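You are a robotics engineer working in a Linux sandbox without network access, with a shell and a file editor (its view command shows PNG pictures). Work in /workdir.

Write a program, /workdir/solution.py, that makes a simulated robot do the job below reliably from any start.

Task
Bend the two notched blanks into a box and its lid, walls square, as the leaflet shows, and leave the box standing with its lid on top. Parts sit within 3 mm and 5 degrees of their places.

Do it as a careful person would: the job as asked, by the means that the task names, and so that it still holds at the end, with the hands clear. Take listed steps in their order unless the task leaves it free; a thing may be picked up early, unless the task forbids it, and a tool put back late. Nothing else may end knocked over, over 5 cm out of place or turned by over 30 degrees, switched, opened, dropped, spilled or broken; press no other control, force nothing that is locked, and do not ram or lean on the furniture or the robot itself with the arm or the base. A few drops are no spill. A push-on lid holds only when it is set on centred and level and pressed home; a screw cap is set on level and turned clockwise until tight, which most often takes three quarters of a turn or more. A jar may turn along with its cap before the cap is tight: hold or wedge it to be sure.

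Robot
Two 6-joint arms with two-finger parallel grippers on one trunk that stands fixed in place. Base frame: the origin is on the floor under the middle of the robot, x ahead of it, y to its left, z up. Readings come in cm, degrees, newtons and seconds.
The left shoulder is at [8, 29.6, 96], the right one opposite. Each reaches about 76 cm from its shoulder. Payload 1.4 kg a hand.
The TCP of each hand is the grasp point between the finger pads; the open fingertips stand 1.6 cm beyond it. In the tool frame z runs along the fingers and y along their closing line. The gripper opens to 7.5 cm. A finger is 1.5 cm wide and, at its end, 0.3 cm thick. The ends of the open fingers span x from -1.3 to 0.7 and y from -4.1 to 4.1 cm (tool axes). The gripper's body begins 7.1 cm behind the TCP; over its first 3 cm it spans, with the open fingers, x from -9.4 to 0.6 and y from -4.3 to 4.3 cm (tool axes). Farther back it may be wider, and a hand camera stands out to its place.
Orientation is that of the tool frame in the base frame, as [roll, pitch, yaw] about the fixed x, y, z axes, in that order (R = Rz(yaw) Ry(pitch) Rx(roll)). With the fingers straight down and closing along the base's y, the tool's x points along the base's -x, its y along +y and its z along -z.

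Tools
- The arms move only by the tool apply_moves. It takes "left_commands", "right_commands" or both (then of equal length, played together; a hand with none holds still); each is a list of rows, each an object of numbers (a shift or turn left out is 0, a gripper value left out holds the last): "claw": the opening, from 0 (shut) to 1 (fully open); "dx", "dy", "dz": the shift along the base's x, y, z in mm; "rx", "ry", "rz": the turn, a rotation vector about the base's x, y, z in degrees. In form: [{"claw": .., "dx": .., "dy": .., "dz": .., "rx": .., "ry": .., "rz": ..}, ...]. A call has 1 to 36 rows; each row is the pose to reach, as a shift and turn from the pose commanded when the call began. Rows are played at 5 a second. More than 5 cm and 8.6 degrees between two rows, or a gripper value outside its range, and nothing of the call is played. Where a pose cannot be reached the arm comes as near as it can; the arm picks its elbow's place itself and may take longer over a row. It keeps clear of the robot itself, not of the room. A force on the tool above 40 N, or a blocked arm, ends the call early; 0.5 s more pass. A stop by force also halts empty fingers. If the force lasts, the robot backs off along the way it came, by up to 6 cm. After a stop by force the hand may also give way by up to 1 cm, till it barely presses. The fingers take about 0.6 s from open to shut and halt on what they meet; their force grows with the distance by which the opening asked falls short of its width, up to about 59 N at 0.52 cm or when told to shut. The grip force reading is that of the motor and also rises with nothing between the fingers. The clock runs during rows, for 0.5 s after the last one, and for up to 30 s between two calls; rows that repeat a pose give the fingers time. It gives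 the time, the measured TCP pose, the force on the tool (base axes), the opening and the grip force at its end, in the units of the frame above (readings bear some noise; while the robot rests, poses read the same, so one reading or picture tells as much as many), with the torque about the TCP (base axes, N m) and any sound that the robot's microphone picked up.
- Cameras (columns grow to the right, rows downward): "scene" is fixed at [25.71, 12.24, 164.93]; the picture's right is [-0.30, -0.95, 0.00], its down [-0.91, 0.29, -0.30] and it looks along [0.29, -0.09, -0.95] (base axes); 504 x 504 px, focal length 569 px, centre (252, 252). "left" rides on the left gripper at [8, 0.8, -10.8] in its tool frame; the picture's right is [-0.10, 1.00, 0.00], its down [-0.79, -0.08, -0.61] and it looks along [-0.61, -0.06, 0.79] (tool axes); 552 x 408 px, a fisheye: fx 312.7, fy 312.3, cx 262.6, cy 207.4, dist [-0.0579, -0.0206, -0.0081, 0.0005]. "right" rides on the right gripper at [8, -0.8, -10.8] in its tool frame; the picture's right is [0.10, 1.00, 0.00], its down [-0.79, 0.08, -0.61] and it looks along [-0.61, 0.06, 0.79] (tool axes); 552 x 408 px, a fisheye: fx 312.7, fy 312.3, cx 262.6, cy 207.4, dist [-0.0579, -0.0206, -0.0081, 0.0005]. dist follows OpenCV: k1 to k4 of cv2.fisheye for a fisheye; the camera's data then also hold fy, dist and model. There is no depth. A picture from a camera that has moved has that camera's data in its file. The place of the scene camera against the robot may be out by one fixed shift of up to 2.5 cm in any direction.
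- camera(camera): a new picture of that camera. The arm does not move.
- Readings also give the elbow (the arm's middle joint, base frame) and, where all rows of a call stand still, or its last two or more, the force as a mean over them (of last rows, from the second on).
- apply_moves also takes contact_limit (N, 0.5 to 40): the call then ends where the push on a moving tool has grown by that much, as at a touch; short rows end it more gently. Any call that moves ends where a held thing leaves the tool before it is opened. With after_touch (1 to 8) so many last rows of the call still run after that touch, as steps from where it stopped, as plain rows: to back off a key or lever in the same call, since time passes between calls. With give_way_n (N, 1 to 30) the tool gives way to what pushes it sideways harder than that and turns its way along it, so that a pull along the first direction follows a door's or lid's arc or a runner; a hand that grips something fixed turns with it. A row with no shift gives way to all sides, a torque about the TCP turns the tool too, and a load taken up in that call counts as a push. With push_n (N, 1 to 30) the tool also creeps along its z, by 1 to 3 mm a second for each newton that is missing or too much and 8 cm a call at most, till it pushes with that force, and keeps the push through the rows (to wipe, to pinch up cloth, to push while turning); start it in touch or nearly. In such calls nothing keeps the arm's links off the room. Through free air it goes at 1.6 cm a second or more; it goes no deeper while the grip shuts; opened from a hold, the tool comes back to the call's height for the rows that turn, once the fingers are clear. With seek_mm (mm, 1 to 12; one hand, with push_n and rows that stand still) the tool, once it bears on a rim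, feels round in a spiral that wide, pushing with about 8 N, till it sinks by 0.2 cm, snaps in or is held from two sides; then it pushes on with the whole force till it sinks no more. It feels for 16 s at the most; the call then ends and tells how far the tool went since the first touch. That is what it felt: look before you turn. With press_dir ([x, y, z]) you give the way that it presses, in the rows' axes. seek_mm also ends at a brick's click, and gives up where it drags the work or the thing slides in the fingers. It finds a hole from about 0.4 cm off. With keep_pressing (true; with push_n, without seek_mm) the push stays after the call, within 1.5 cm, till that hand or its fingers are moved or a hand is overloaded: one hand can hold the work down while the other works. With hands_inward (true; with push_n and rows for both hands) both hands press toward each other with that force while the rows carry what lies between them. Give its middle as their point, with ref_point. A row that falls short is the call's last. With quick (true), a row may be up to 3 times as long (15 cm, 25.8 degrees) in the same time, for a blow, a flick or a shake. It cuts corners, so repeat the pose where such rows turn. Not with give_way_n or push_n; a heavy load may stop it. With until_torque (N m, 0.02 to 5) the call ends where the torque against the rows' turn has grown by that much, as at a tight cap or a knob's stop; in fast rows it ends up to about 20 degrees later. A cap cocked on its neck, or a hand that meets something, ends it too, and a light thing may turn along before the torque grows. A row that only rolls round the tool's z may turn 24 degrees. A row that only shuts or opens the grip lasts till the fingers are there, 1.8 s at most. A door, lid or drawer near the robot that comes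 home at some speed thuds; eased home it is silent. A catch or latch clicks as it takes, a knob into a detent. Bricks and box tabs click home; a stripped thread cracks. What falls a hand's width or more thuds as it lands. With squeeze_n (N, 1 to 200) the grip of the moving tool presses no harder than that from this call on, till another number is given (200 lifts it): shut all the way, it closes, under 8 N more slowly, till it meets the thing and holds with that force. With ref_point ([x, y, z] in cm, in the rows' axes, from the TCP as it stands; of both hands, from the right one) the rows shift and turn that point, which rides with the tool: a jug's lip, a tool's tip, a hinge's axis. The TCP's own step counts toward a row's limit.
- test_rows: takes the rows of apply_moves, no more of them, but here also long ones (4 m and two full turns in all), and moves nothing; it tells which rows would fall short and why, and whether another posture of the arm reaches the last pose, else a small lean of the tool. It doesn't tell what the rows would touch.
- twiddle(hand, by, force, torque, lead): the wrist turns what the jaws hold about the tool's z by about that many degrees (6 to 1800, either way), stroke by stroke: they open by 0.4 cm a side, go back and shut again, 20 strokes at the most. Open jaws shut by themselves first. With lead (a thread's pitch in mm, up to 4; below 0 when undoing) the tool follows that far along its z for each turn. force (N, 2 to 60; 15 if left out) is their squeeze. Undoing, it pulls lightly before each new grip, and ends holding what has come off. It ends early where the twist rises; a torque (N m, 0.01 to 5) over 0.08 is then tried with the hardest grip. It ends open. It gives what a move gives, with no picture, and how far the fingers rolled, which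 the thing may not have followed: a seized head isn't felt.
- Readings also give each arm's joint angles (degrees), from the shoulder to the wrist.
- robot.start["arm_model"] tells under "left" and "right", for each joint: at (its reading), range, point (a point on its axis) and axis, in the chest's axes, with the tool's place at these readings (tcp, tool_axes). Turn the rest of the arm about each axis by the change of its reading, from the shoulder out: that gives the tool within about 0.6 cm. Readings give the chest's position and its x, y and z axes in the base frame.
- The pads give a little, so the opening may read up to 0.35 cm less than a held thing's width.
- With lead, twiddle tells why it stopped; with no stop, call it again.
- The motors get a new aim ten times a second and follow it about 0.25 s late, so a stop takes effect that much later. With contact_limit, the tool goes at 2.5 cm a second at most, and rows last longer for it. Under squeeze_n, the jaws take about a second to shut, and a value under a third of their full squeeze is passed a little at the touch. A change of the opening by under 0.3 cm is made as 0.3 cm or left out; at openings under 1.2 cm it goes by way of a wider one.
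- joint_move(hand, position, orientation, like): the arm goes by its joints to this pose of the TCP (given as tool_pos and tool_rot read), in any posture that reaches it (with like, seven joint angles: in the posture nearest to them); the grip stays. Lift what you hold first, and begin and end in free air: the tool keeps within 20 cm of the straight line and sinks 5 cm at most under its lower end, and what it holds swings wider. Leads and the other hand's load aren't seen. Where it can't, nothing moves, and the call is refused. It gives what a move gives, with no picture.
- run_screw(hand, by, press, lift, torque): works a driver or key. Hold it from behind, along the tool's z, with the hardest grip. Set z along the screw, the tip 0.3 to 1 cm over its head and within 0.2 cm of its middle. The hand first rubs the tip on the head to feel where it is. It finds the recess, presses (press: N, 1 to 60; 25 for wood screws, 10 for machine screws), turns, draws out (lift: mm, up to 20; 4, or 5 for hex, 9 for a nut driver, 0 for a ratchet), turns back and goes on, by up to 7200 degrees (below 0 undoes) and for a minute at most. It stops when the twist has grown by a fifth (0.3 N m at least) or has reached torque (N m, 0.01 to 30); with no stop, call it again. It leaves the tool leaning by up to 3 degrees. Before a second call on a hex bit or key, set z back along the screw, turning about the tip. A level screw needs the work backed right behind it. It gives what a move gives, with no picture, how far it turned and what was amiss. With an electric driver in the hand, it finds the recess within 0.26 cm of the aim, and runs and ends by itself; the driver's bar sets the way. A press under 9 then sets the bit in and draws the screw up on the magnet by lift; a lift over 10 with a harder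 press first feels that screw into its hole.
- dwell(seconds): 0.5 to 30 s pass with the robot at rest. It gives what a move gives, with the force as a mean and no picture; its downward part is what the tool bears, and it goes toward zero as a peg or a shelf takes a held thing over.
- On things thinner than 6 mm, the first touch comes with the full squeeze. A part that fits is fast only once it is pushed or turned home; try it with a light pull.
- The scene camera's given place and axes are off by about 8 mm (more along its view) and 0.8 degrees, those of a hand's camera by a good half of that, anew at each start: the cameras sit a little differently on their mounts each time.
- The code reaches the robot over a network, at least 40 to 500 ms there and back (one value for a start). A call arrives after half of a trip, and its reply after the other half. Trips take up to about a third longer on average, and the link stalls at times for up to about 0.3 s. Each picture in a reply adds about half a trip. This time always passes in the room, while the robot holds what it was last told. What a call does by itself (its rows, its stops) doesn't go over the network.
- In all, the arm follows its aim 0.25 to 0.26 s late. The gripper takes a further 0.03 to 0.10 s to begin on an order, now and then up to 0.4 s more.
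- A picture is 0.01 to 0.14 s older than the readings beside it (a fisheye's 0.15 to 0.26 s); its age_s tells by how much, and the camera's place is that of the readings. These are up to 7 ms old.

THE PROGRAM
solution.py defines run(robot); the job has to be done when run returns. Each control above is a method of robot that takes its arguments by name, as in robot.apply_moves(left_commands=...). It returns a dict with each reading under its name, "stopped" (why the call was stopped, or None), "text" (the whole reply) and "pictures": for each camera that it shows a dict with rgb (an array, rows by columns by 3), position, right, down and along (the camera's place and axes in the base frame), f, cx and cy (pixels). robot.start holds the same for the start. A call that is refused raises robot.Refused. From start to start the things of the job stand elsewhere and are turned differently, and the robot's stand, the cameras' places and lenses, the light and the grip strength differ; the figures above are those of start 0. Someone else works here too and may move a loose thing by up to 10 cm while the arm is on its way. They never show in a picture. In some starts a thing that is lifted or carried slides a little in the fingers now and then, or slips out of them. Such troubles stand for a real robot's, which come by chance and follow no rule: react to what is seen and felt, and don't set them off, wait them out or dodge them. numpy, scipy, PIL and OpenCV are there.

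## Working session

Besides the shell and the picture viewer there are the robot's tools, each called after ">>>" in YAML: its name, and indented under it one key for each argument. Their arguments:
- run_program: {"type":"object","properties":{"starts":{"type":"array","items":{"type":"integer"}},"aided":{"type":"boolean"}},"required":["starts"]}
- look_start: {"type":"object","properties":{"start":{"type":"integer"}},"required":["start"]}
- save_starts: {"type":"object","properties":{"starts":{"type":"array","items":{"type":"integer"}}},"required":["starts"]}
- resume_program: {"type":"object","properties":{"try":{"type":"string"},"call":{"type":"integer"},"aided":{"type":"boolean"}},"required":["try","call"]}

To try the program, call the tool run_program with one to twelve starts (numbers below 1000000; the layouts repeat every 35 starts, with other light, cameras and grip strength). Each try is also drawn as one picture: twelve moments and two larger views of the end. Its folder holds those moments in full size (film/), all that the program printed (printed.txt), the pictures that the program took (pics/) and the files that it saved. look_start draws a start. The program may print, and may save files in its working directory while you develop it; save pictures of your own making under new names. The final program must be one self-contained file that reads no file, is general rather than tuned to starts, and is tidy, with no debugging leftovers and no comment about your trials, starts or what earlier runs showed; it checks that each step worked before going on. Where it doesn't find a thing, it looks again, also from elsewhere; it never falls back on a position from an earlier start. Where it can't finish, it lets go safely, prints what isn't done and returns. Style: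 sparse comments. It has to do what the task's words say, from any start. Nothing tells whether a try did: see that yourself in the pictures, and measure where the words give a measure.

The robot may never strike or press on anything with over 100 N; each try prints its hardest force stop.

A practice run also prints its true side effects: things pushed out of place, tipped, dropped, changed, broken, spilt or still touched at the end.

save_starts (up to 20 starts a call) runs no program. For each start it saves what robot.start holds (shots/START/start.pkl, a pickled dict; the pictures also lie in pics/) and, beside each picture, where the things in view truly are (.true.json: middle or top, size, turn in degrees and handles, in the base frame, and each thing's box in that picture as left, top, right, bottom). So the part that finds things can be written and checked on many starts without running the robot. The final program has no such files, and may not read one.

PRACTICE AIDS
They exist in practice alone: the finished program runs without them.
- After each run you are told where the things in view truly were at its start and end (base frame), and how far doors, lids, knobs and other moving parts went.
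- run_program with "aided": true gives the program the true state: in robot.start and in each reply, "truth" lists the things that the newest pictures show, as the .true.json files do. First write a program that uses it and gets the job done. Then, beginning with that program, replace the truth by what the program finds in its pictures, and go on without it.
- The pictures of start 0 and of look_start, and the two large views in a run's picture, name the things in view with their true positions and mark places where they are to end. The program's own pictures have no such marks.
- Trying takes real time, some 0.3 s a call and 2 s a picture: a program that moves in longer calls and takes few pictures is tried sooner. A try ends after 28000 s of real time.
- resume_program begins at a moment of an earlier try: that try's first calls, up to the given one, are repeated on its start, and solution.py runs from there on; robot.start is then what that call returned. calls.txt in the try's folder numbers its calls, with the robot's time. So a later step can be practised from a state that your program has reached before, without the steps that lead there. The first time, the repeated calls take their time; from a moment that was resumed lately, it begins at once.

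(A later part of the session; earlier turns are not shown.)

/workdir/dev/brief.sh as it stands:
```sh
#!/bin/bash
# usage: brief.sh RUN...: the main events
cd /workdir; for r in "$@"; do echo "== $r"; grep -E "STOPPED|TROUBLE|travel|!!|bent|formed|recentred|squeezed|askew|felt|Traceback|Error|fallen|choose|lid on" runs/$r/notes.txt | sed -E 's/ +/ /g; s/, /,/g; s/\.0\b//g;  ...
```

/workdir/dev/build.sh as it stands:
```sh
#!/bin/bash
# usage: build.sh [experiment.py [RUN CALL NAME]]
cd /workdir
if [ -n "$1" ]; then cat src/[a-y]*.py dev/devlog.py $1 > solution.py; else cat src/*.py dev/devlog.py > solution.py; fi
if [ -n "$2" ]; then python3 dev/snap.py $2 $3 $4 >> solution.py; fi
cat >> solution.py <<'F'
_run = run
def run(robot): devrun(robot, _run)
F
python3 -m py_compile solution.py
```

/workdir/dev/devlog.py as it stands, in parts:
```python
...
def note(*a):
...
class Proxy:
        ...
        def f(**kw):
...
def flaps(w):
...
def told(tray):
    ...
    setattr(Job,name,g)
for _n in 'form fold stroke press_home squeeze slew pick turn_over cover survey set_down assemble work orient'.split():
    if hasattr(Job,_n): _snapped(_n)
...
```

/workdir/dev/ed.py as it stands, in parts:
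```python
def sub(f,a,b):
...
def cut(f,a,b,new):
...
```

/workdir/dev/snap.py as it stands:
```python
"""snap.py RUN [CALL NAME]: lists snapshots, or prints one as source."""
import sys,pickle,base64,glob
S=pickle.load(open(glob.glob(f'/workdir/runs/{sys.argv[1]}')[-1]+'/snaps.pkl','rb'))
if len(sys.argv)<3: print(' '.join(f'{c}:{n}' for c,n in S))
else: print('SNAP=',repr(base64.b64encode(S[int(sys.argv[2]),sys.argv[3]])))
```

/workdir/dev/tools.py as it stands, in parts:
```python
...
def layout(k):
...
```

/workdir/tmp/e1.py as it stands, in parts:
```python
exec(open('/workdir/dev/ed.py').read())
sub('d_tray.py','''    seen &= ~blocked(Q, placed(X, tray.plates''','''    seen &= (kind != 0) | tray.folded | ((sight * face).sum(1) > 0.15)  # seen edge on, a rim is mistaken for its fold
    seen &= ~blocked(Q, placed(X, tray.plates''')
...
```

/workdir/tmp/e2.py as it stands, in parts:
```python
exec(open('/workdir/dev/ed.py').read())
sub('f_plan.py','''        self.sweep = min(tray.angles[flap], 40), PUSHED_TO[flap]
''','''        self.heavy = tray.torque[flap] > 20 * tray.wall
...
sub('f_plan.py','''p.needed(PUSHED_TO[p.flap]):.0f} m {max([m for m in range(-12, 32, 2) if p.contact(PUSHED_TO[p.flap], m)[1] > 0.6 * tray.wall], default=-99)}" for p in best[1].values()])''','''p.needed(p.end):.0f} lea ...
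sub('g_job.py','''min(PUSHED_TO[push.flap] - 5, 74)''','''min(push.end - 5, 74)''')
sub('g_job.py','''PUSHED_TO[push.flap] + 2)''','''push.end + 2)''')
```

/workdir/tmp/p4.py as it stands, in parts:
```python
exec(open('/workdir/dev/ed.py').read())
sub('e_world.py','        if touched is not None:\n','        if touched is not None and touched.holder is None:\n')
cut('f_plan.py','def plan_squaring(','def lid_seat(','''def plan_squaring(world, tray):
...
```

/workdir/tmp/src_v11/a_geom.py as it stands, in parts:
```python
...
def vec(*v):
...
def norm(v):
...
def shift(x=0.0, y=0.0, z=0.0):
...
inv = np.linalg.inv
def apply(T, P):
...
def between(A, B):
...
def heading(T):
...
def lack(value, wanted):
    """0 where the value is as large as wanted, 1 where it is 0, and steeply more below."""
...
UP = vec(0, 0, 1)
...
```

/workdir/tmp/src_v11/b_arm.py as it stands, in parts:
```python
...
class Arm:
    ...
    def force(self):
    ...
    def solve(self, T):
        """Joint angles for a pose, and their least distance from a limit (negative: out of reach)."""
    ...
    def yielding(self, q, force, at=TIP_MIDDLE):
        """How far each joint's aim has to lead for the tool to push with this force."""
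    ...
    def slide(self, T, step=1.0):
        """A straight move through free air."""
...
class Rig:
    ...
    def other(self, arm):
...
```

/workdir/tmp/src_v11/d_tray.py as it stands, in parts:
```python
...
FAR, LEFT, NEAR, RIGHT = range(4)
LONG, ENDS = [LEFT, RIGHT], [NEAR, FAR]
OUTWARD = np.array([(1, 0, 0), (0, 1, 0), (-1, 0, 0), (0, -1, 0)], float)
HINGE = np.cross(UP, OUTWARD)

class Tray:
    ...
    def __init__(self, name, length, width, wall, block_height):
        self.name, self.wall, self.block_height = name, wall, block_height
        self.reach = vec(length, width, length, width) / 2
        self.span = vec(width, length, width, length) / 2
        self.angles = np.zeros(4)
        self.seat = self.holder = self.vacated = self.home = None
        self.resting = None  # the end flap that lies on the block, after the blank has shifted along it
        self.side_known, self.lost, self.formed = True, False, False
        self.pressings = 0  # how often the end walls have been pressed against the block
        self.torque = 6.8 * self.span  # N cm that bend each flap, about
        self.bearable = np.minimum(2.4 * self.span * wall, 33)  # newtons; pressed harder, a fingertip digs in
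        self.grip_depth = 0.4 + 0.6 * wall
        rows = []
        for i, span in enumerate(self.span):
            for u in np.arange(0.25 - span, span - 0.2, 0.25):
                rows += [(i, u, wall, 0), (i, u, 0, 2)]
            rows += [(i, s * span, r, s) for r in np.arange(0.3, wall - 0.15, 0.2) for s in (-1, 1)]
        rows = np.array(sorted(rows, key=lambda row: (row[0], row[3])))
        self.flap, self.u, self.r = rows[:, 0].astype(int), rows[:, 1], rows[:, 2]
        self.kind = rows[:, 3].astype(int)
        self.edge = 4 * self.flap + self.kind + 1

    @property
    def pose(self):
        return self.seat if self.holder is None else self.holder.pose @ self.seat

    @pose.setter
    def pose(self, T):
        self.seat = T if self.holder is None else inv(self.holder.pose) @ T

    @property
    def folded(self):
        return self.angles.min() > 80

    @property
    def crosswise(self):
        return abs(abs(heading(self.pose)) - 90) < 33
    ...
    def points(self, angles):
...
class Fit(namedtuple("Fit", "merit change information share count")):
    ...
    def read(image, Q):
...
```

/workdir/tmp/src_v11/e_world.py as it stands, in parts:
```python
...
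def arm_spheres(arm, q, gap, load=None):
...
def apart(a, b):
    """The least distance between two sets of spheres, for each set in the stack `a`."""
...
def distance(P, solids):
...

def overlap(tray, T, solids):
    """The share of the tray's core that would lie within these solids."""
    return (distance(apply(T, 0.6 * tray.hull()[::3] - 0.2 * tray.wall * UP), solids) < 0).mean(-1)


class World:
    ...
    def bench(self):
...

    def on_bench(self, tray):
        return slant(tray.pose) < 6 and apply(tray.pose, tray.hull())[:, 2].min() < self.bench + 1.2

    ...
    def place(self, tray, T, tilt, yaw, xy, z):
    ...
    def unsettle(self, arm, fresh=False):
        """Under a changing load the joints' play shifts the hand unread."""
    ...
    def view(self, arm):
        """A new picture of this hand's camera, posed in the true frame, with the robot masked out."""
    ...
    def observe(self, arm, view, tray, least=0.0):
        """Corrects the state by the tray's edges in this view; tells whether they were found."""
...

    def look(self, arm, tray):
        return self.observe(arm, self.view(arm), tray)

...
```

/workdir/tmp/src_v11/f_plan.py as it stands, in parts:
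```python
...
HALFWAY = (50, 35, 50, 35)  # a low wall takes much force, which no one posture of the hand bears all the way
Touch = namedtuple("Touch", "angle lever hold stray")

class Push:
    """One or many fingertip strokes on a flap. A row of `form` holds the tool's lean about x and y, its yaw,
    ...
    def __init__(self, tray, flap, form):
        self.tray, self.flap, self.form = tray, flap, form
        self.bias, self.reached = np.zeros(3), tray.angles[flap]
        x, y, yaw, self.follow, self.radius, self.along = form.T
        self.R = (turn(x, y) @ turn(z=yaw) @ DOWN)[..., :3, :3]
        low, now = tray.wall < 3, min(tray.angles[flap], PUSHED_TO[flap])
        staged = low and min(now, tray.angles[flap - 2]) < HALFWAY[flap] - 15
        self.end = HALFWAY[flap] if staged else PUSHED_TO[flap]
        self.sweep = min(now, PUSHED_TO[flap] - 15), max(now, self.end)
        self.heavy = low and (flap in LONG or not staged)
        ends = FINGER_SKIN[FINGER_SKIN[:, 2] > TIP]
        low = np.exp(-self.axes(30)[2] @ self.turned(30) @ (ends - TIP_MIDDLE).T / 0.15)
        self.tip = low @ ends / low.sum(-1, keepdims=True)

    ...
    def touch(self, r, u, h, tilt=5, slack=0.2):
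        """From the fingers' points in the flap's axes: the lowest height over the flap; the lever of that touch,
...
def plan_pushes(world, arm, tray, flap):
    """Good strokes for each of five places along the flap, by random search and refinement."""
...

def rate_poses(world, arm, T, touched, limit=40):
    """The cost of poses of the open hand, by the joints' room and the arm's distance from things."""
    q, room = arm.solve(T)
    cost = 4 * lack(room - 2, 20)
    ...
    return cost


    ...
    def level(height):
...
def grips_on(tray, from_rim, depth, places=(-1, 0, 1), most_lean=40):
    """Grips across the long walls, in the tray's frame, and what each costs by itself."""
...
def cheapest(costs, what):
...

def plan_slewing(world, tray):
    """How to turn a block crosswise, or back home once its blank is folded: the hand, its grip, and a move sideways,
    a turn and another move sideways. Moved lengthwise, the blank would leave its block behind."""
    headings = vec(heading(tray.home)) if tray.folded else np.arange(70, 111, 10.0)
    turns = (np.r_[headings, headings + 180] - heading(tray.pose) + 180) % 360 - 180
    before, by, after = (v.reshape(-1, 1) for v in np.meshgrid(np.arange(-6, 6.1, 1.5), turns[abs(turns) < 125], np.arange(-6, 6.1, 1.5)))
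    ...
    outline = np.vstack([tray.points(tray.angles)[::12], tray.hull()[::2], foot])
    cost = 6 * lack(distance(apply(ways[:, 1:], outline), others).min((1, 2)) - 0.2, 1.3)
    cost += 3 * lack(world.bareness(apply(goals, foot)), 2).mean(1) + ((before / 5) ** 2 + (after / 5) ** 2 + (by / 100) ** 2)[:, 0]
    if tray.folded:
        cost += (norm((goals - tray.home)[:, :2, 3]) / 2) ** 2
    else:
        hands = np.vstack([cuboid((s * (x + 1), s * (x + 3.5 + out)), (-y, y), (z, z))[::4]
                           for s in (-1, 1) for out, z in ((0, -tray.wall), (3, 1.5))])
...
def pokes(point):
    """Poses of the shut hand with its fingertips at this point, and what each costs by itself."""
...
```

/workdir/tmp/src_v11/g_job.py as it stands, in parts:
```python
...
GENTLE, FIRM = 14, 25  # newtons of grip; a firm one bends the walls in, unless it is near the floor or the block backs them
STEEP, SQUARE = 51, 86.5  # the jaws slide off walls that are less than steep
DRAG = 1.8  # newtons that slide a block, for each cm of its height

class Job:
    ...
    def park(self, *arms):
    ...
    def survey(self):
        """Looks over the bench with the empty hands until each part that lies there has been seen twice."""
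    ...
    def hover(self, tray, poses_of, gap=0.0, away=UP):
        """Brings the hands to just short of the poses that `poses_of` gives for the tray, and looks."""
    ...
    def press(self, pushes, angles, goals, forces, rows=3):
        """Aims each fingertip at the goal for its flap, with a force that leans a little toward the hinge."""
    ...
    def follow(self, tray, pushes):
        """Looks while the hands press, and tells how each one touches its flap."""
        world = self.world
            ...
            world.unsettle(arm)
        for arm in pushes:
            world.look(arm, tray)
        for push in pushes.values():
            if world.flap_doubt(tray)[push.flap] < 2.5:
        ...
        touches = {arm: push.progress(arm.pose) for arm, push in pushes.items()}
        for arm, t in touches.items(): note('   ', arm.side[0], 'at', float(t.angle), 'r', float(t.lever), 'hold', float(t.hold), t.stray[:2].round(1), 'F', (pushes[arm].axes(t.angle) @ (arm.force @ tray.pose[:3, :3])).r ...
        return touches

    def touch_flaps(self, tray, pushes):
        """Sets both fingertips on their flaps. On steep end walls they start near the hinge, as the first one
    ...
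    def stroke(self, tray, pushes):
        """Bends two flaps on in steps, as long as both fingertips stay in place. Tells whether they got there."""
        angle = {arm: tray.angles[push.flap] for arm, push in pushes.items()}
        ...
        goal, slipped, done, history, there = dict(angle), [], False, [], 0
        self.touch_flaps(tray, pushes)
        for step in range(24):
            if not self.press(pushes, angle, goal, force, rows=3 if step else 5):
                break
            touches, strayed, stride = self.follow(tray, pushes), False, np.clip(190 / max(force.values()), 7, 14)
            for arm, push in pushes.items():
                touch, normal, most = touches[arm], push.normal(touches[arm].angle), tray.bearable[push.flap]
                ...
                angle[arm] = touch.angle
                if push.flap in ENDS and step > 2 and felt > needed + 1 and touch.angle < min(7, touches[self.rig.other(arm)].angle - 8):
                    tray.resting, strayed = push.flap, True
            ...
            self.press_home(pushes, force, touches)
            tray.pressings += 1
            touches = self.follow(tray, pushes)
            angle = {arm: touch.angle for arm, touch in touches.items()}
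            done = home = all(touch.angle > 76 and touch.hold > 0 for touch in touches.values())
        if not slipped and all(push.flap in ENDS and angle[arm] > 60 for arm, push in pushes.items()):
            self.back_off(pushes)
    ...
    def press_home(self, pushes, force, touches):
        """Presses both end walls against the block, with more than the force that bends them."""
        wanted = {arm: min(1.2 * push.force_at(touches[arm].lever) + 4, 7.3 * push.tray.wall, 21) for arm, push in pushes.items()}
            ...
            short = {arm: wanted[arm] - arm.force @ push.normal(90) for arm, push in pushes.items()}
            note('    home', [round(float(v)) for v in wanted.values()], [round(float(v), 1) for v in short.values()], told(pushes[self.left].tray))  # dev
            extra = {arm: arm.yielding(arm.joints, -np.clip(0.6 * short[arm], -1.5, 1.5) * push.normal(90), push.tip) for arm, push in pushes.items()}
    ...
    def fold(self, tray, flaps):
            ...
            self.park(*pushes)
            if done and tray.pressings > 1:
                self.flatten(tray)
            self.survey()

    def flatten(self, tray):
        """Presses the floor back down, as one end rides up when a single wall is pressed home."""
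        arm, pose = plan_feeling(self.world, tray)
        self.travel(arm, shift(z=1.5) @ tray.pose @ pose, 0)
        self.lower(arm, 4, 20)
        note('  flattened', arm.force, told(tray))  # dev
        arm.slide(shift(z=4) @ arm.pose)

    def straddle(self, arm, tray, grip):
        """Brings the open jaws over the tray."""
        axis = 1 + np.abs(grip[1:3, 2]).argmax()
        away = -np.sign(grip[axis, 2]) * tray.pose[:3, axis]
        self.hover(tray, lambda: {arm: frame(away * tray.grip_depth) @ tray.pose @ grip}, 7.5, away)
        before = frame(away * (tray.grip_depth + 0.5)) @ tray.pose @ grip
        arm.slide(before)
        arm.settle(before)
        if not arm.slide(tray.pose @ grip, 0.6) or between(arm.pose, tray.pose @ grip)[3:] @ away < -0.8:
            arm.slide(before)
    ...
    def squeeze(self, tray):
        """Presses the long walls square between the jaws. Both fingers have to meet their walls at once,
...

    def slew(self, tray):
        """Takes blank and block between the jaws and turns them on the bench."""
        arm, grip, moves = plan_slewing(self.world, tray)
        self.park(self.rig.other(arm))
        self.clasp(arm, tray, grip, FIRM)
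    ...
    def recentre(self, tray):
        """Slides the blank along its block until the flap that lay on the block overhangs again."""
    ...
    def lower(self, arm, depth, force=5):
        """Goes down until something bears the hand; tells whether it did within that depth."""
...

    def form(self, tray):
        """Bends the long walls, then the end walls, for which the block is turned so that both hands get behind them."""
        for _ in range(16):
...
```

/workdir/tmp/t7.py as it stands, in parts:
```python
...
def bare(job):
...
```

View /workdir/tmp/m.png

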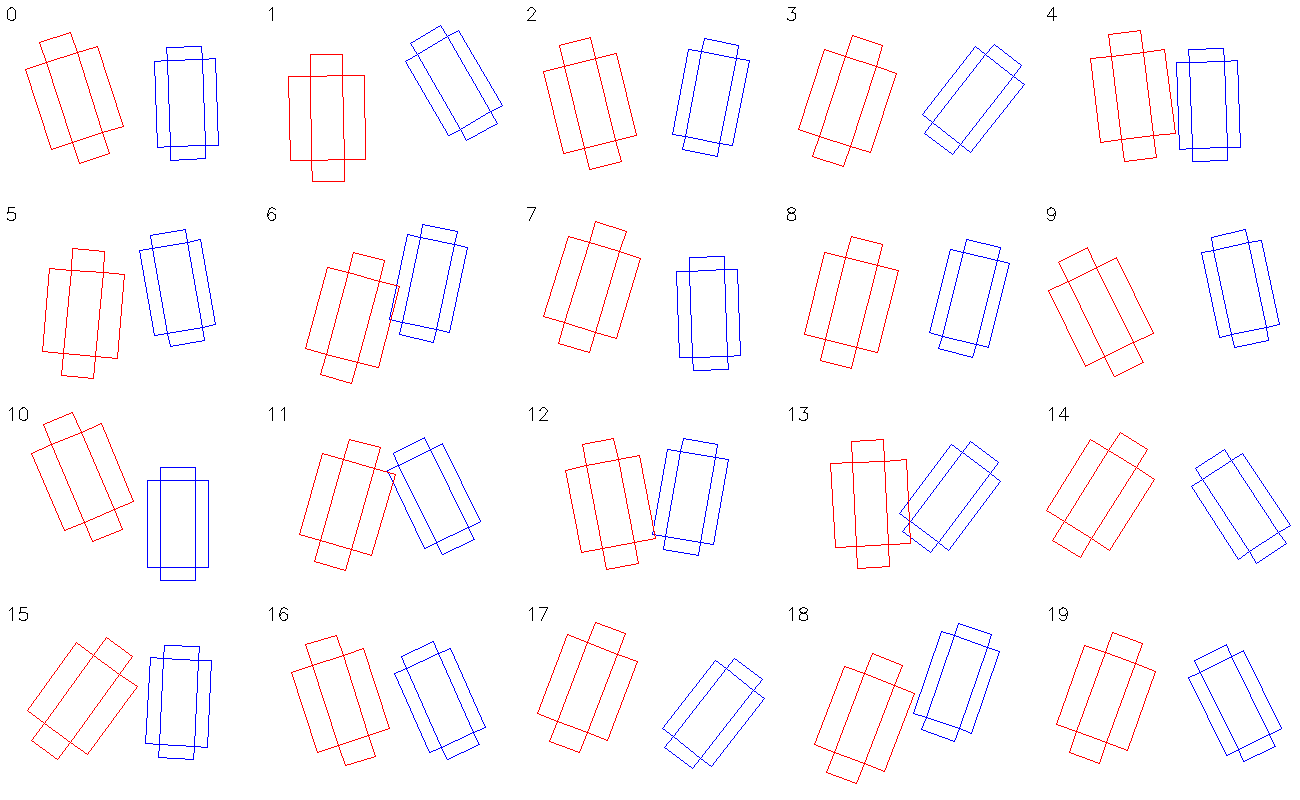

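```bash
cd /workdir && python3 - <<'E'
exec(open('/workdir/dev/ed.py').read())
sub('d_tray.py','''        self.pressings = 0  # how often the end walls have been pressed against the block
''','''        self.pressings = np.zeros(4)  # how often each wall has been pressed against the block
        self.tippy = wall < 3  # whether its floor has to be held down while an end wall is pressed home
''')
sub('d_tray.py','''    @property
    def crosswise(self):''','''    @property
    def open_ends(self):
        return [flap for flap in ENDS if not self.pressings[flap] or self.angles[flap] < SQUARE - 2 * self.pressings[flap]]

    @property
    def crosswise(self):''')
sub('d_tray.py','''LONG, ENDS = [LEFT, RIGHT], [NEAR, FAR]
''','''LONG, ENDS = [LEFT, RIGHT], [NEAR, FAR]
STEEP, SQUARE = 51, 86.5  # the jaws slide off walls that are less than steep
''')
sub('g_job.py','''STEEP, SQUARE = 51, 86.5  # the jaws slide off walls that are less than steep
''','')
sub('e_world.py','''def overlap(tray, T, solids):''','''def swing_room(tray, flaps, other, relative):
    """How far the other blank, at these poses in the tray's frame, is from where the flaps swing down."""
    swept = shift(z=-tray.wall / 2), vec(*tray.reach[:2] + tray.wall * np.abs(OUTWARD[flaps[0], :2]), tray.wall / 2)
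    return distance(apply(relative, other.points(other.angles)[::2]), [swept]).min(-1)


def overlap(tray, T, solids):''')
sub('e_world.py','''    def on_bench(self, tray):''','''    @property
    def crowded(self):
        """Whether a long flap of the box would come down on the lid's blank."""
        box, lid = self.trays
        return box.angles[LONG].min() < STEEP and swing_room(box, LONG, lid, inv(box.pose) @ lid.pose) < 0.1

    def on_bench(self, tray):''')
sub('e_world.py','''    def look(self, arm, tray):
        return self.observe(arm, self.view(arm), tray)''','''    def look(self, arm, tray, least=0.0):
        return self.observe(arm, self.view(arm), tray, least)''')
sub('f_plan.py','''    """How to turn a block crosswise, or back home once its blank is folded: the hand, its grip, and a move sideways,
    a turn and another move sideways. Moved lengthwise, the blank would leave its block behind."""
    headings = vec(heading(tray.home)) if tray.folded else np.arange(70, 111, 10.0)
''','''    """How to move a block out of the box's way, crosswise, or back home once its blank is folded: the hand, its grip, and
    a move sideways, a turn and another move sideways. Moved lengthwise, the blank would leave its block behind."""
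    headings = heading(tray.pose) + vec(-20, -10, 0, 10, 20) if aside else vec(heading(tray.home)) if tray.folded else np.arange(70, 111, 10.0)
''')
sub('f_plan.py','def plan_slewing(world, tray):','def plan_slewing(world, tray, aside=False):')
sub('f_plan.py','''    if tray.folded:
        cost += (norm((goals - tray.home)[:, :2, 3]) / 2) ** 2
    else:
''','''    other = world.lid if tray is world.box else world.box
    if aside:
        cost += 10 * lack(np.maximum(swing_room(other, LONG, tray, inv(other.pose) @ goals), 0), 2.5)
    elif tray.folded:
        cost += (norm((goals - tray.home)[:, :2, 3]) / 2) ** 2
    else:
        cost += 10 * lack(swing_room(tray, ENDS, other, inv(goals) @ other.pose) - 0.3, 2.5)
''')
sub('f_plan.py','''    cost = 6 * lack(distance(apply(ways[:, 1:], outline), others).min((1, 2)) - 0.2, 1.3)
''','''    clear = distance(apply(ways, outline), others).min(2)
    cost = 6 * lack(clear[:, 1:].min(1) - min(0.2, distance(apply(tray.pose, outline), others).min() - 0.3), 1.3)
''')
sub('f_plan.py','''def rate_poses(world, arm, T, touched, limit=40):''','''def plan_held_fold(world, tray, flap):
    """The hand and the stroke for one end wall, and the other hand's pose that holds down the far end of the floor."""
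    arm = min(world.rig.arms, key=lambda arm: -arm.sign * (tray.pose[:3, :3] @ OUTWARD[flap])[1])
    holder, rows = world.rig.other(arm), plan_pushes(world, arm, tray, flap)[:12]
    poses, cost = pokes(apply(tray.pose, (2.5 - tray.reach[flap]) * OUTWARD[flap]))
    cost = cost + rate_poses(world, holder, poses, tray) + 4 * lack(holder.solve(shift(z=3) @ poses)[1] - 2, 20)
    q = holder.solve(poses)[0]
    cost += (norm(holder.yielding(q, np.tile(-HOLD * UP, (len(q), 1)))) / 15) ** 2
    spheres = arm_spheres(holder, q, 0)
    costs = [own / 2 + cost + 5 * lack(np.min([apart(spheres, (body, radii)) for body in bodies], 0) - 0.6, 2.5) for own, _, bodies, radii in rows]
    i, k = cheapest(costs, f"bend an end wall of the {tray.name}")
    note('held', tray.name, flap, arm.side, rows[i][1].round(1).tolist(), float(rows[i][0]), float(cost[k]))  # dev
    return arm, Push(tray, flap, rows[i][1]), inv(tray.pose) @ poses[k]


def rate_poses(world, arm, T, touched, limit=40):''')
sub('f_plan.py','''Touch = namedtuple''','''HOLD = 20  # newtons that keep the floor on its block
Touch = namedtuple''')
sub('f_plan.py','''        self.end = HALFWAY[flap] if staged''','''        self.end = HALFWAY[flap] if staged''')
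sub('g_job.py','''        """Looks while the hands press, and tells how each one touches its flap."""''','''        """Looks while the hands press. Tells how each one touches its flap, and whether it sees the blank lie level."""''')
sub('g_job.py','''        for arm in pushes:
            world.look(arm, tray)
''','''        level = [world.look(arm, tray, 0.75 * (push.flap in ENDS)) for arm, push in pushes.items()]
''')
sub('g_job.py','''told(tray) if arm is self.right else tray.angles.round())  # dev
        return touches''','''told(tray) if arm is self.right or len(pushes) == 1 else tray.angles.round())  # dev
        return touches, level''')
sub('g_job.py','''        """Bends two flaps on in steps, as long as both fingertips stay in place. Tells whether they got there."""''','''        """Bends the flaps on in steps, as long as the fingertips stay in place. Tells whether they got there."""''')
sub('g_job.py','''        self.touch_flaps(tray, pushes)
        for step''','''        unheld = len(pushes) == 2 and all(push.flap in ENDS for push in pushes.values())
        self.touch_flaps(tray, pushes)
        for step''')
sub('g_job.py','''            touches, strayed, stride = self.follow(tray, pushes), False, np.clip(190 / max(force.values()), 7, 14)
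''','''            touches, level = self.follow(tray, pushes)
            if unheld and not any(level) and max(angle.values()) > 50:
                tray.tippy = True
                break
            strayed, stride = False, np.clip(190 / max(force.values()), 7, 14)
''')
sub('g_job.py','''touch.angle < min(7, touches[self.rig.other(arm)].angle - 8):''','''touch.angle < min(7, max(t.angle for t in touches.values()) - 8):''')
cut('g_job.py','''            tray.pressings += 1
''','''        if not slipped and all(push.flap in ENDS and angle''','''            touches, level = self.follow(tray, pushes)
            done = home = all(76 < touch.angle < 102 and touch.hold > 0 for touch in touches.values()) and (all(level) or not unheld)
            tray.pressings[[push.flap for push in pushes.values()]] += home
            tray.tippy |= not home
''')
sub('g_job.py','''told(pushes[self.left].tray))  # dev''','''told(list(pushes.values())[0].tray))  # dev''')
sub('g_job.py','''"""Presses both end walls against the block,''','''"""Presses the end walls against the block,''')
cut('g_job.py','''            if done and tray.pressings > 1:''','''    def straddle(''','''            self.survey()

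    def fold_held(self, tray, flap):
        """Presses one end wall home while the other hand keeps the floor from tipping."""
        arm, push, hold = plan_held_fold(self.world, tray, flap)
        holder = self.rig.other(arm)
        self.park(arm, holder)
        self.hover(tray, lambda: {holder: tray.pose @ hold, arm: push.pose(tray.angles[flap])})
        self.lower(holder, 6, HOLD)
        note('  holding', holder.force, between(tray.pose @ hold, holder.pose), told(tray))  # dev
        self.world.unsettle(holder)
        done = self.stroke(tray, {arm: push})
        holder.slide(shift(z=3) @ holder.pose)
        self.world.unsettle(holder, fresh=True)
        note('  bent held', done, told(tray), tray.angles.round())  # dev
        self.park(arm, holder)
        self.survey()

''')
sub('g_job.py','''    def slew(self, tray):
        """Takes blank and block between the jaws and turns them on the bench."""
        arm, grip, moves = plan_slewing(self.world, tray)
''','''    def slew(self, tray, aside=False):
        """Takes blank and block between the jaws and turns them on the bench."""
        tray.home = tray.pose if tray.home is None else tray.home
        arm, grip, moves = plan_slewing(self.world, tray, aside)
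''')
cut('g_job.py','''    def form(self, tray):''','''            else:
                note('formed\'''','''    def form(self, tray, ends=True):
        """Bends the long walls, then the end walls, for which the block is turned so that both hands get behind them."""
        for _ in range(16):
            if tray.angles[LONG].min() < STEEP + 3:
                self.fold(tray, LONG)
            elif tray.angles[LONG].min() < SQUARE:
                self.squeeze(tray)
            elif not ends:
                return
            elif tray.resting is not None:
                self.recentre(tray)
            elif tray.open_ends:
                if not tray.crosswise:
                    self.slew(tray)
                if tray.tippy and tray.angles[ENDS].min() >= HALFWAY[FAR] - 15:
                    self.fold_held(tray, min(tray.open_ends, key=lambda flap: tray.angles[flap]))
                else:
                    self.fold(tray, ENDS)
''')
sub('g_job.py','''        self.survey()
        for tray in self.world.trays:
            note(''','''        self.survey()
        if self.world.crowded:  # with its long walls down, the lid takes less room and can be moved
            self.form(self.lid, ends=False)
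            if swing_room(self.box, LONG, self.lid, inv(self.box.pose) @ self.lid.pose) < 0.8:
                self.slew(self.lid, aside=True)
        for tray in self.world.trays:
            note(''')
E
cat > tmp/t10.py <<'E'
exec(open('/workdir/tmp/v1.py').read().split("if __name__")[0])
exec(open('/workdir/tmp/t7.py').read().split("\nfor ")[0].split('\n',1)[1])
def do(f,*a):
    NOTES.clear()
    try: r=f(*a)
    except Trouble as e: print('   !!',e); return None
    print('  ',' | '.join(n[:95] for n in NOTES)); return r
def slew(w,t,aside=False):
    t.home=t.pose if t.home is None else t.home
    r=do(plan_slewing,w,t,aside)
    if r:
        for m in r[2]: t.pose=t.pose@m
for lay in map(int,sys.argv[1:]):
    job=layout(lay); w=job.world; b,l=w.trays; bare(job); print(lay,w.crowded)
    if w.crowded:
        do(plan_fold,w,l,LONG); l.angles[LONG]=62; do(plan_visit,w,l,*grips_on(l,False,1.9,np.arange(-5,5.1),24)); l.angles[LONG]=90
        if swing_room(b,LONG,l,inv(b.pose)@l.pose)<0.8: slew(w,l,True)
    b.angles[LONG]=90; slew(w,b); print('   end room',swing_room(b,ENDS,l,inv(b.pose)@l.pose)); b.angles[:]=90; slew(w,b)
    l.angles[LONG]=90; slew(w,l); l.angles[ENDS]=50; do(plan_held_fold,w,l,NEAR); l.angles[:]=90; slew(w,l); print('   off',between(l.home,l.pose)[3:5].round(1))
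E
dev/build.sh; head -12 tmp/t7.py; (timeout 100 python3 tmp/t10.py 13 6 > tmp/o1.txt 2>&1 & timeout 100 python3 tmp/t10.py 11 12 > tmp/o2.txt 2>&1; wait); cat tmp/o1.txt tmp/o2.txt | cut -c1-200
```

```text
exec(open('/workdir/tmp/v1.py').read().split("if __name__")[0])
import time
def bare(job):
    w=job.world
    P=np.stack(np.meshgrid(np.arange(10,70,.5),np.arange(-40,50,.5),indexing='ij'),-1); edge=w.baulk[0,3]-31
    b=(P[...,0]>edge)&(P[...,0]<w.baulk[0,3]-2)&(P[...,1]>job.lid.pose[1,3]-14)
    w.bare=cv2.distanceTransform(np.pad(b[1:-1,1:-1].astype('u1'),1),cv2.DIST_L2,5)/2
for lay in range(int(sys.argv[1]),22,2):
    job=layout(lay); w=job.world; b=job.box; bare(job); NOTES.clear(); t0=time.time()
    for t in w.trays: t.angles[:]=90
    try:
        giver,give,meet,take,spot=plan_turn(w,b); t1=time.time()-t0
13 True
   [-1] plan lid [7.1 6.5 3.8] 1 [18.5, -26.8, 53.2, 0.2, 1.8, 0.0] N 26/29 lead [13, 20] 3 [29.7,
   [-1]   cheapest reach the lid 0.12
   [-1]   cheapest turn the block of the lid 0.18 | [-1] slew left lid -1.50 20.00 0.00 0.13
   [-1]   cheapest turn the block of the box 1.16 | [-1] slew left box 3.00 77.00 0.00 1.16
   end room 2.8533447767387004
   [-1]   cheapest turn the block of the box 0.95 | [-1] slew left box 0.00 -77.00 -3.00 0.95
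   [-1]   cheapest turn the block of the lid 3.54 | [-1] slew left lid -4.50 -73.00 0.00 3.32
   [-1]   cheapest bend an end wall of the lid 2.64 | [-1] held lid 2 left [-6.5, 5.6, 170.5, 0.3, 1.7, 0.0] 4.34 0.43
   [-1]   cheapest turn the block of the lid 2.07 | [-1] slew left lid -1.50 53.00 6.00 1.94
   off [-0.1 -0.7]
6 True
   [-1] plan lid [7.  5.9 2.9] 1 [-9.1, -29.0, 13.0, 0.1, 1.7, -2.2] N 26/30 lead [13, 12] 3 [8.9,
   [-1]   cheapest reach the lid 0.62
   [-1]   cheapest turn the block of the box 1.74 | [-1] slew left box 4.50 -65.00 1.50 1.74
   end room 2.438432870264087
   [-1]   cheapest turn the block of the box 1.32 | [-1] slew left box -1.50 65.00 -4.50 1.32
   [-1]   cheapest turn the block of the lid 4.14 | [-1] slew right lid -4.50 82.00 -1.50 3.95
   [-1]   cheapest bend an end wall of the lid 2.44 | [-1] held lid 2 right [24.1, 0.6, -177.9, 0.2, 1.6, -0.8] 3.81 0.53
   [-1]   cheapest turn the block of the lid 1.78 | [-1] slew right lid 1.50 -82.00 3.00 1.73
   off [-0.3 -1.5]
11 True
   [-1] plan lid [5.9 5.4 3.9] 1 [-3.1, -39.8, 19.6, 0.7, 1.7, 2.2] N 27/27 lead [12, 10] 3 [17.9,
   [-1]   cheapest reach the lid 0.19
   [-1]   cheapest turn the block of the box 1.05 | [-1] slew left box 3.00 -74.00 -1.50 1.00
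   end room 2.816408652401147
   [-1]   cheapest turn the block of the box 1.05 | [-1] slew left box 1.50 74.00 -3.00 1.00
   [-1]   cheapest turn the block of the lid 2.76 | [-1] slew right lid -1.50 44.00 -4.50 2.76
   [-1]   cheapest bend an end wall of the lid 3.60 | [-1] held lid 2 right [26.2, -18.8, 172.7, -0.0, 1.8, -1.6] 3.69 1.75
   [-1]   cheapest turn the block of the lid 1.09 | [-1] slew right lid 4.50 -44.00 1.50 1.09
   off [-0. -0.]
12 True
   [-1] plan lid [6.9 6.  2.7] 1 [9.2, -28.2, 32.4, -0.1, 1.7, 0.0] N 27/30 lead [10, 19] 3 [24.8,
   [-1]   cheapest reach the lid 0.13
   [-1]   cheapest turn the block of the box 1.49 | [-1] slew left box 4.50 69.00 0.00 1.49
   end room 3.664157996406514
   [-1]   cheapest turn the block of the box 1.29 | [-1] slew left box 0.00 -69.00 -4.50 1.29
   [-1]   cheapest turn the block of the lid 3.51 | [-1] slew right lid -3.00 80.00 -3.00 3.46
   [-1]   cheapest bend an end wall of the lid 2.47 | [-1] held lid 2 right [-28.3, 3.5, -125.4, 0.5, 1.7, 0.8] 3.89 0.46
   [-1]   cheapest turn the block of the lid 1.41 | [-1] slew right lid 3.00 -80.00 3.00 1.36
   off [-0. -0.]
```

>>> run_program:
  starts: [13,11]
  aided: true

```text
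start 13: the program ran to its end; ended at 19 s after 14 calls; force stops 0; side effects: none; picture: runs/078_start13/film.png
truly, at the start (base frame, cm): 
truly, at the end (base frame, cm): 
rk
    self.form(self.lid, ends=False)
    ~~~~~~~~~^^^^^^^^^^^^^^^^^^^^^^
TypeError: _snapped.<locals>.g() got an unexpected keyword argument 'ends'

start 11: the program ran to its end; ended at 21 s after 14 calls; force stops 0; side effects: none; picture: runs/078_start11/film.png
truly, at the start (base frame, cm): 
truly, at the end (base frame, cm): 
rk
    self.form(self.lid, ends=False)
    ~~~~~~~~~^^^^^^^^^^^^^^^^^^^^^^
TypeError: _snapped.<locals>.g() got an unexpected keyword argument 'ends'
```

```bash
cd /workdir && grep -n -A12 "def _snapped" dev/devlog.py; sed -i 's/def g(self, \*a):/def g(self, *a, **kw):/; s/return f(self, \*a)/return f(self, *a, **kw)/' dev/devlog.py; grep -n "press_home" dev/devlog.py; sed -i "s/press_home/fold_held press_home/" dev/devlog.py; grep -n -A12 "def _snapped" dev/devlog.py;  grep -n "press_home" dev/devlog.py
```

```text
58:def _snapped(name):
59-    f=getattr(Job,name)
60-    def g(self,*a):
61-        try: SNAPS.setdefault((len(LOG)-1,name),_dump((self,a),self.rig.robot))
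62-        except Exception as e: note('nosnap',name,e)
63-        return f(self,*a)
64-    setattr(Job,name,g)
65-for _n in 'form fold stroke press_home squeeze slew pick turn_over cover survey set_down assemble work orient'.split():
66-    if hasattr(Job,_n): _snapped(_n)
67-_devrun=devrun
68-def devrun(robot,f):
69-    _devrun(robot,f); pickle.dump(SNAPS,open('snaps.pkl','wb'))
65:for _n in 'form fold stroke press_home squeeze slew pick turn_over cover survey set_down assemble work orient'.split():
58:def _snapped(name):
59-    f=getattr(Job,name)
60-    def g(self,*a):
61-        try: SNAPS.setdefault((len(LOG)-1,name),_dump((self,a),self.rig.robot))
62-        except Exception as e: note('nosnap',name,e)
63-        return f(self,*a)
64-    setattr(Job,name,g)
65-for _n in 'form fold stroke fold_held press_home squeeze slew pick turn_over cover survey set_down assemble work orient'.split():
66-    if hasattr(Job,_n): _snapped(_n)
67-_devrun=devrun
68-def devrun(robot,f):
69-    _devrun(robot,f); pickle.dump(SNAPS,open('snaps.pkl','wb'))
65:for _n in 'form fold stroke fold_held press_home squeeze slew pick turn_over cover survey set_down assemble work orient'.split():
```

```bash
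cd /workdir && sed -i 's/def g(self,\*a):/def g(self,*a,**kw):/; s/return f(self,\*a)/return f(self,*a,**kw)/' dev/devlog.py && dev/build.sh
```

```text
(no output)
```

>>> run_program:
  starts: [13]
  aided: true

```text
start 13: the program ran to its end; ended at 1676 s after 1033 calls; force stops 0; side effects: none; picture: runs/079_start13/film.png
truly, at the start (base frame, cm): 
truly, at the end (base frame, cm): narrow lid blank middle [44.1, -10.0, 79.7], turned -43.0 degrees; square steel offcut middle [41.6, -49.7, 76.2], turned 174.0 degrees; square steel offcut middle [41.3, -52.2, 76.1], turned 104.0 degrees; square steel offcut middle [44.7, -51.1, 76.2], turned 148.0 degrees; square steel offcut middle [47.9, -49.0, 76.3], turned 160.0 degrees; box forming block middle [44.7, 18.4, 78.2], turned 10.0 degrees; square steel offcut middle [41.5, -55.4, 76.3], turned 118.0 degrees; square steel offcut middle [46.5, -53.5, 76.0], turned 111.0 degrees; square steel offcut middle [49.7, -50.8, 76.2], turned 137.0 degrees; first long lid flap middle [42.1, -12.1, 78.6], turned to 90.9 degrees (shut 0.0, open 90.0); second long box flap middle [42.1, -12.0, 77.8], turned to 92.0 degrees (shut 0.0, open 90.0); square steel offcut middle [40.5, -59.7, 76.1], turned 143.0 degrees; square steel offcut middle [47.7, -56.7, 76.3], turned 178.0 degrees; square steel offcut middle [44.8, -59.1, 76.3], turned 154.0 degrees; square steel offcut middle [49.6, -57.1, 76.1], turned 129.0 degrees; small tapping hammer middle [48.6, -22.7, 76.9], turned -170.0 degrees
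truly, parts that move: first long lid flap turns from 0 (shut) to 90 (open) degrees: 60.4 at the start, 60.4 to 90.9 on the way, 90.9 at the end; second long lid flap turns from 0 (shut) to 90 (open) degrees: 66.2 at the start, 66.2 to 90.6 on the way, 90.6 at the end; second end lid flap turns from 0 (shut) to 90 (open) degrees: 0 at the start, 0 to 87.2 on the way, 87.2 at the end; first end lid flap turns from 0 (shut) to 90 (open) degrees: 0 at the start, 0 to 90.2 on the way, 90.2 at the end; first long box flap turns from 0 (shut) to 90 (open) degrees: 0 at the start, 0 to 91.1 on the way, 91.1 at the end; second end box flap turns from 0 (shut) to 90 (open) degrees: 0 at the start, 0 to 90.6 on the way, 90.4 at the end; first end box flap turns from 0 (shut) to 90 (open) degrees: 0 at the start, 0 to 91 on the way, 90.7 at the end; second long box flap turns from 0 (shut) to 90 (open) degrees: 0 at the start, 0 to 92 on the way, 92 at the end
Looking again: the right hand cannot reach.
Done: the box stands with its lid on.
```

```bash
cd /workdir; W=170 dev/brief.sh $(ls runs | tail -1)
```

```text
== 079_start13
[10] choose [175. 0. 0.]
[10] choose [223. 0. 0.]
[50] bent True [-0. 39. 0. 38.] [-0.0 0. ] [ 0. -0.0]
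[82] bent True [-0. 65. -0. 70.] [-0.1 -0.4] [0. 0.0]
[99] squeezed 589 51.8 [-2.1 0.9 15.0] [0 88.7 0 89.7] [45.2 4.3 79] -36 180 [45.2 4.4 77.5]
[131] TROUBLE the right hand cannot reach [0 0 0 0] [43.5 19.3 80.4] 11 180 [44.2 17.7 78.2] | [0 89.1 0 90.2] [44.5 3.1 79] -22 180 [44.4 3.1 77.5]
[183] bent False [-0 10.1 0 1.6] [43.5 19.4 80.5] 11 179 [44.2 17.8 78.2] [-0. 10. -0. 1.] [0.0 0. ] [0. 0.1]
[233] bent False [-0 11.9 0 2.2] [43.5 19.4 80.5] 11 179 [44.2 17.8 78.2] [-0. 12. 0. 2.] [ 0. -0.3] [0. 0.4]
[282] bent False [-0 16.5 0 2.9] [43.5 19.2 80.5] 12 179 [44.2 17.8 78.2] [-0. 17. 0. 3.] [ 0. -0.0] [-0.0 0.0]
[332] bent False [-0 20.8 0 3.5] [43.6 19.3 80.5] 12 178 [44.2 17.8 78.2] [-0. 21. -0. 4.] [ 0. -0.7] [-0.3 0.3 ]
[381] bent False [-0 23.9 0 4.1] [43.7 19 80.5] 14 178 [44.2 17.8 78.2] [-0. 24. -0. 4.] [ 0. -0.0] [0. 0.0]
[431] bent False [-0 28.6 0 4.7] [44 18.7 80.5] 12 178 [44.2 17.8 78.2] [-0. 28. -0. 5.] [ 0. -0.1] [0. 0.4]
[476] bent False [-0 32.5 0 5.5] [44.1 18.5 80.5] 11 178 [44.2 17.7 78.2] [-0. 32. -0. 5.] [0. 0.] [-0.0 0.4]
[528] bent False [-0 35.7 0 50.7] [44.4 17.7 80.4] 4 180 [44.2 17.7 78.2] [-0. 43. -0. 41.] [ 0.0 -0.7] [-0.3 -0.2]
[564] bent True [-0 63.9 0 63] [44.4 17.7 80.4] 4 180 [44.2 17.7 78.2] [-0. 63. -0. 64.] [-0.0 0. ] [-0.3 0.1]
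[583] squeezed 538 52.0 [ 1.4 0.3 15.4] [-0 91 0 90.4] [44.3 17.8 80.4] 4 180 [44.2 17.7 78.2]
[656] bent True [90.9 91 90.6 90.2] [45.7 19.8 80.5] 84 180 [45.7 19.8 78.2] [88. 90. 88. 89.] [-0.0 0. ] [-0.1 -0. ]
[666] formed box [89.9 90.3 89.4 90. ] [90.9 91 90.6 90.2] [45.7 19.8 80.5] 84 180 [45.7 19.8 78.2]
[737] bent True [48. 89. 52. 90.] [0.2 0.2 ] [ 0. -0.2]
[784] bent held False [67. 89. 59. 90.]
[846] bent held True [64.4 89.7 87.2 90.3] [42.8 -1 79] -85 180 [42.8 -1.1 77.5] [65. 89. 88. 90.]
[895] bent held True [88. 89. 87. 90.]
[905] formed lid [87.1 89.3 86.7 89.6] 
[922] lid on? -5.0 0.5 [90.2 90 87.2 90.6] [45.4 3.1 79] -42 180 [45.4 3.1 77.5]
[944] travel right [ 3.3 8.5 8.6 10.1 10.2 8.9 11. 10.5 11.5 12. 11.1 11.8]
[1031] lid on? -0.1 0.6 [90.2 90.6 87.2 90.9] [44.1 -10 79.7] -43 180 [45.4 3.1 77.5]
```

```bash
cd /workdir; uptime; grep -n "see . box\|slew\|held\|holding\|plan lid" runs/079_start13/notes.txt | awk -F'[][]' '$2<140 || ($2>735 && $2<900 && $0 !~ /see/)' | cut -c1-170 | head -50; awk -F'[][]' '$2>=760 && $2<=785 && $0 !~ /see/' runs/079_start13/notes.txt | cut -c1-170
```

```text
 01:28:03 up 1 day, 12:49,  0 users,  load average: 0.00, 0.01, 0.00
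4:[10]   see l box 91 209 chi 1 [-1.3, 1.2, -1.6, 0.2, -0.0, 0.0] [0, 0, 0, 0]
5:[10]   see r box 99 206 chi 8 [-1.3, -2.8, 3.6, -2.4, 0.2, -0.4] [0, 0, 0, 0]
9:[14]   see l box 90 222 chi 0 [-0.0, -0.0, 0.0, -0.0, -0.1, 0.0] [0, 0, 0, 0]
10:[14]   see r box 100 278 chi 3 [-0.1, -0.1, -0.1, -0.1, 0.3, 0.0] [0, 0, 0, 0]
14:[14] plan lid [6.8 6.5 3. ] 1 [11.7, -27.8, 57.5, 0.8, 1.7, -4.5] N 28/28 lead [15, 14] 3 [19.6, 23.0, 177.6, 0.8, 1.7, -4.5] N 27/26 lead [10, 6]
44:[50] plan lid [6.7 5.3 3.1] 1 [8.6, -9.3, 44.0, 0.4, 1.8, 0.0] N 29/29 lead [12, 17] 3 [-21.3, -7.8, 2.2, 1.0, 1.9, 0.0] N 27/27 lead [13, 14]
79:[102] slew left lid -1.50 20.00 0.00 0.13
82:[114]   slewed [ 1.55 -0.08 -0.54  0.01  0.53  0.05] [ 0.69 -0.38  0.85] 5.92 [44.42  3.51] [0.0 89.0 0.0 90.0] [44.7 3.5 79.1] -37.0 180 [44.6 3.6 77.5]
83:[118]   slewed [-0.4  -0.05 -4.55 -0.07 -0.15  0.08] [ 3.45 -2.75  2.62] 5.89 [44.38  3.36] [0.0 89.1 0.0 90.2] [44.5 3.1 79.1] -22.0 179 [44.4 3.1 77.5]
85:[121]   slewn [44.43  2.94 78.91] -22.55 [0.0 89.1 0.0 90.2] [44.5 3.1 79.0] -22.0 180 [44.4 3.1 77.5]
88:[125]   see l box 26 50 chi 11 [0.1, -0.9, -0.6, 0.0, 0.3, 0.1] [0, 0, 0, 0]
89:[126]   see r box 17 32 chi 14 [-1.0, -0.3, 0.0, 0.4, -0.3, -0.3] [0, 0, 0, 0]
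90:[129]   see l box 100 183 chi 16 [-0.0, 0.7, 7.3, -0.9, 1.6, 0.0] [0, 0, 0, 0]
91:[130]   see r box 94 173 chi 3 [0.2, -0.1, 0.0, 0.1, 0.2, 0.3] [0, 0, 0, 0]
93:[139]   see l box 100 237 chi 2 [0.0, 0.5, 0.2, -0.1, 0.1, -0.2] [0, 0, 0, 0]
94:[139]   see r box 100 227 chi 2 [-0.1, 0.0, -0.4, 0.3, -0.1, -0.1] [0, 0, 0, 0]
605:[747] held lid 0 right [-19.4, 11.6, -2.4, 0.1, 1.7, 0.8] 3.70 0.10
610:[768]   holding [ 0.15  3.26 21.05] [-0.52  0.83 -0.16 -0.27 -0.02  0.02] [45.9 89.7 56.9 90.7] [42.8 -1.1 79.0] -85.0 180 [42.8 -1.1 77.5]
620:[784]   bent held False  [67. 89. 59. 90.]
630:[794] held lid 2 left [-1.0, -4.5, 171.1, 0.1, 1.9, 1.6] 4.96 0.43
633:[812]   holding [-3.91 -8.53 23.48] [ 0.87  0.39  0.18  0.01  0.07 -0.04] [64.4 89.7 56.9 90.6] [42.8 -1.0 79.0] -85.0 180 [42.8 -1.1 77.5]
662:[846]   bent held True [64.4 89.7 87.2 90.3] [42.8 -1.0 79.0] -85.0 180 [42.8 -1.1 77.5] [65. 89. 88. 90.]
672:[857] held lid 0 right [36.5, 17.3, 50.0, 0.2, 1.8, 0.0] 3.71 0.10
675:[874]   holding [ 0.13  3.3  20.58] [-0.89  0.39 -0.46 -0.28 -0.03  0.06] [64.4 89.7 87.2 90.3] [42.8 -1.1 79.0] -85.0 180 [42.8 -1.1 77.5]
691:[895]   bent held True  [88. 89. 87. 90.]
[768]   holding [ 0.15  3.26 21.05] [-0.52  0.83 -0.16 -0.27 -0.02  0.02] [45.9 89.7 56.9 90.7] [42.8 -1.1 79.0] -85.0 180 [42.8 -1.1 77.5]
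[775]     r at 40.48 r 1.43 hold 0.93 [-0.2 -0.3] F [-1. -1. 12.] | [47.3 89.7 56.9 90.7] [42.8 -1.1 79.0] -85.0 180 [42.8 -1.1 77.5]
[777]     r at 44.43 r 1.40 hold 0.98 [-0.3 -0.3] F [-2. -2. 13.] | [51.5 89.7 56.9 90.7] [42.8 -1.1 79.0] -85.0 180 [42.8 -1.1 77.5]
[779]     r at 67.73 r 2.25 hold 0.30 [0.7 0.5] F [ 1. -2.  7.] | [64.3 89.7 56.9 90.7] [42.8 -1.1 79.0] -85.0 180 [42.8 -1.1 77.5]
[781]     r at 67.25 r 2.24 hold 0.35 [0.8 0.5] F [2. 5. 9.] | [64.3 89.7 56.9 90.7] [42.8 -1.0 79.0] -85.0 180 [42.8 -1.1 77.5]
[782]     lag right 0.66 [3.21 2.79 1.68] [64.4 89.7 56.9 90.7] [42.8 -1.1 79.0] -85.0 180 [42.8 -1.1 77.5]
[784]   bent held False  [67. 89. 59. 90.]
```

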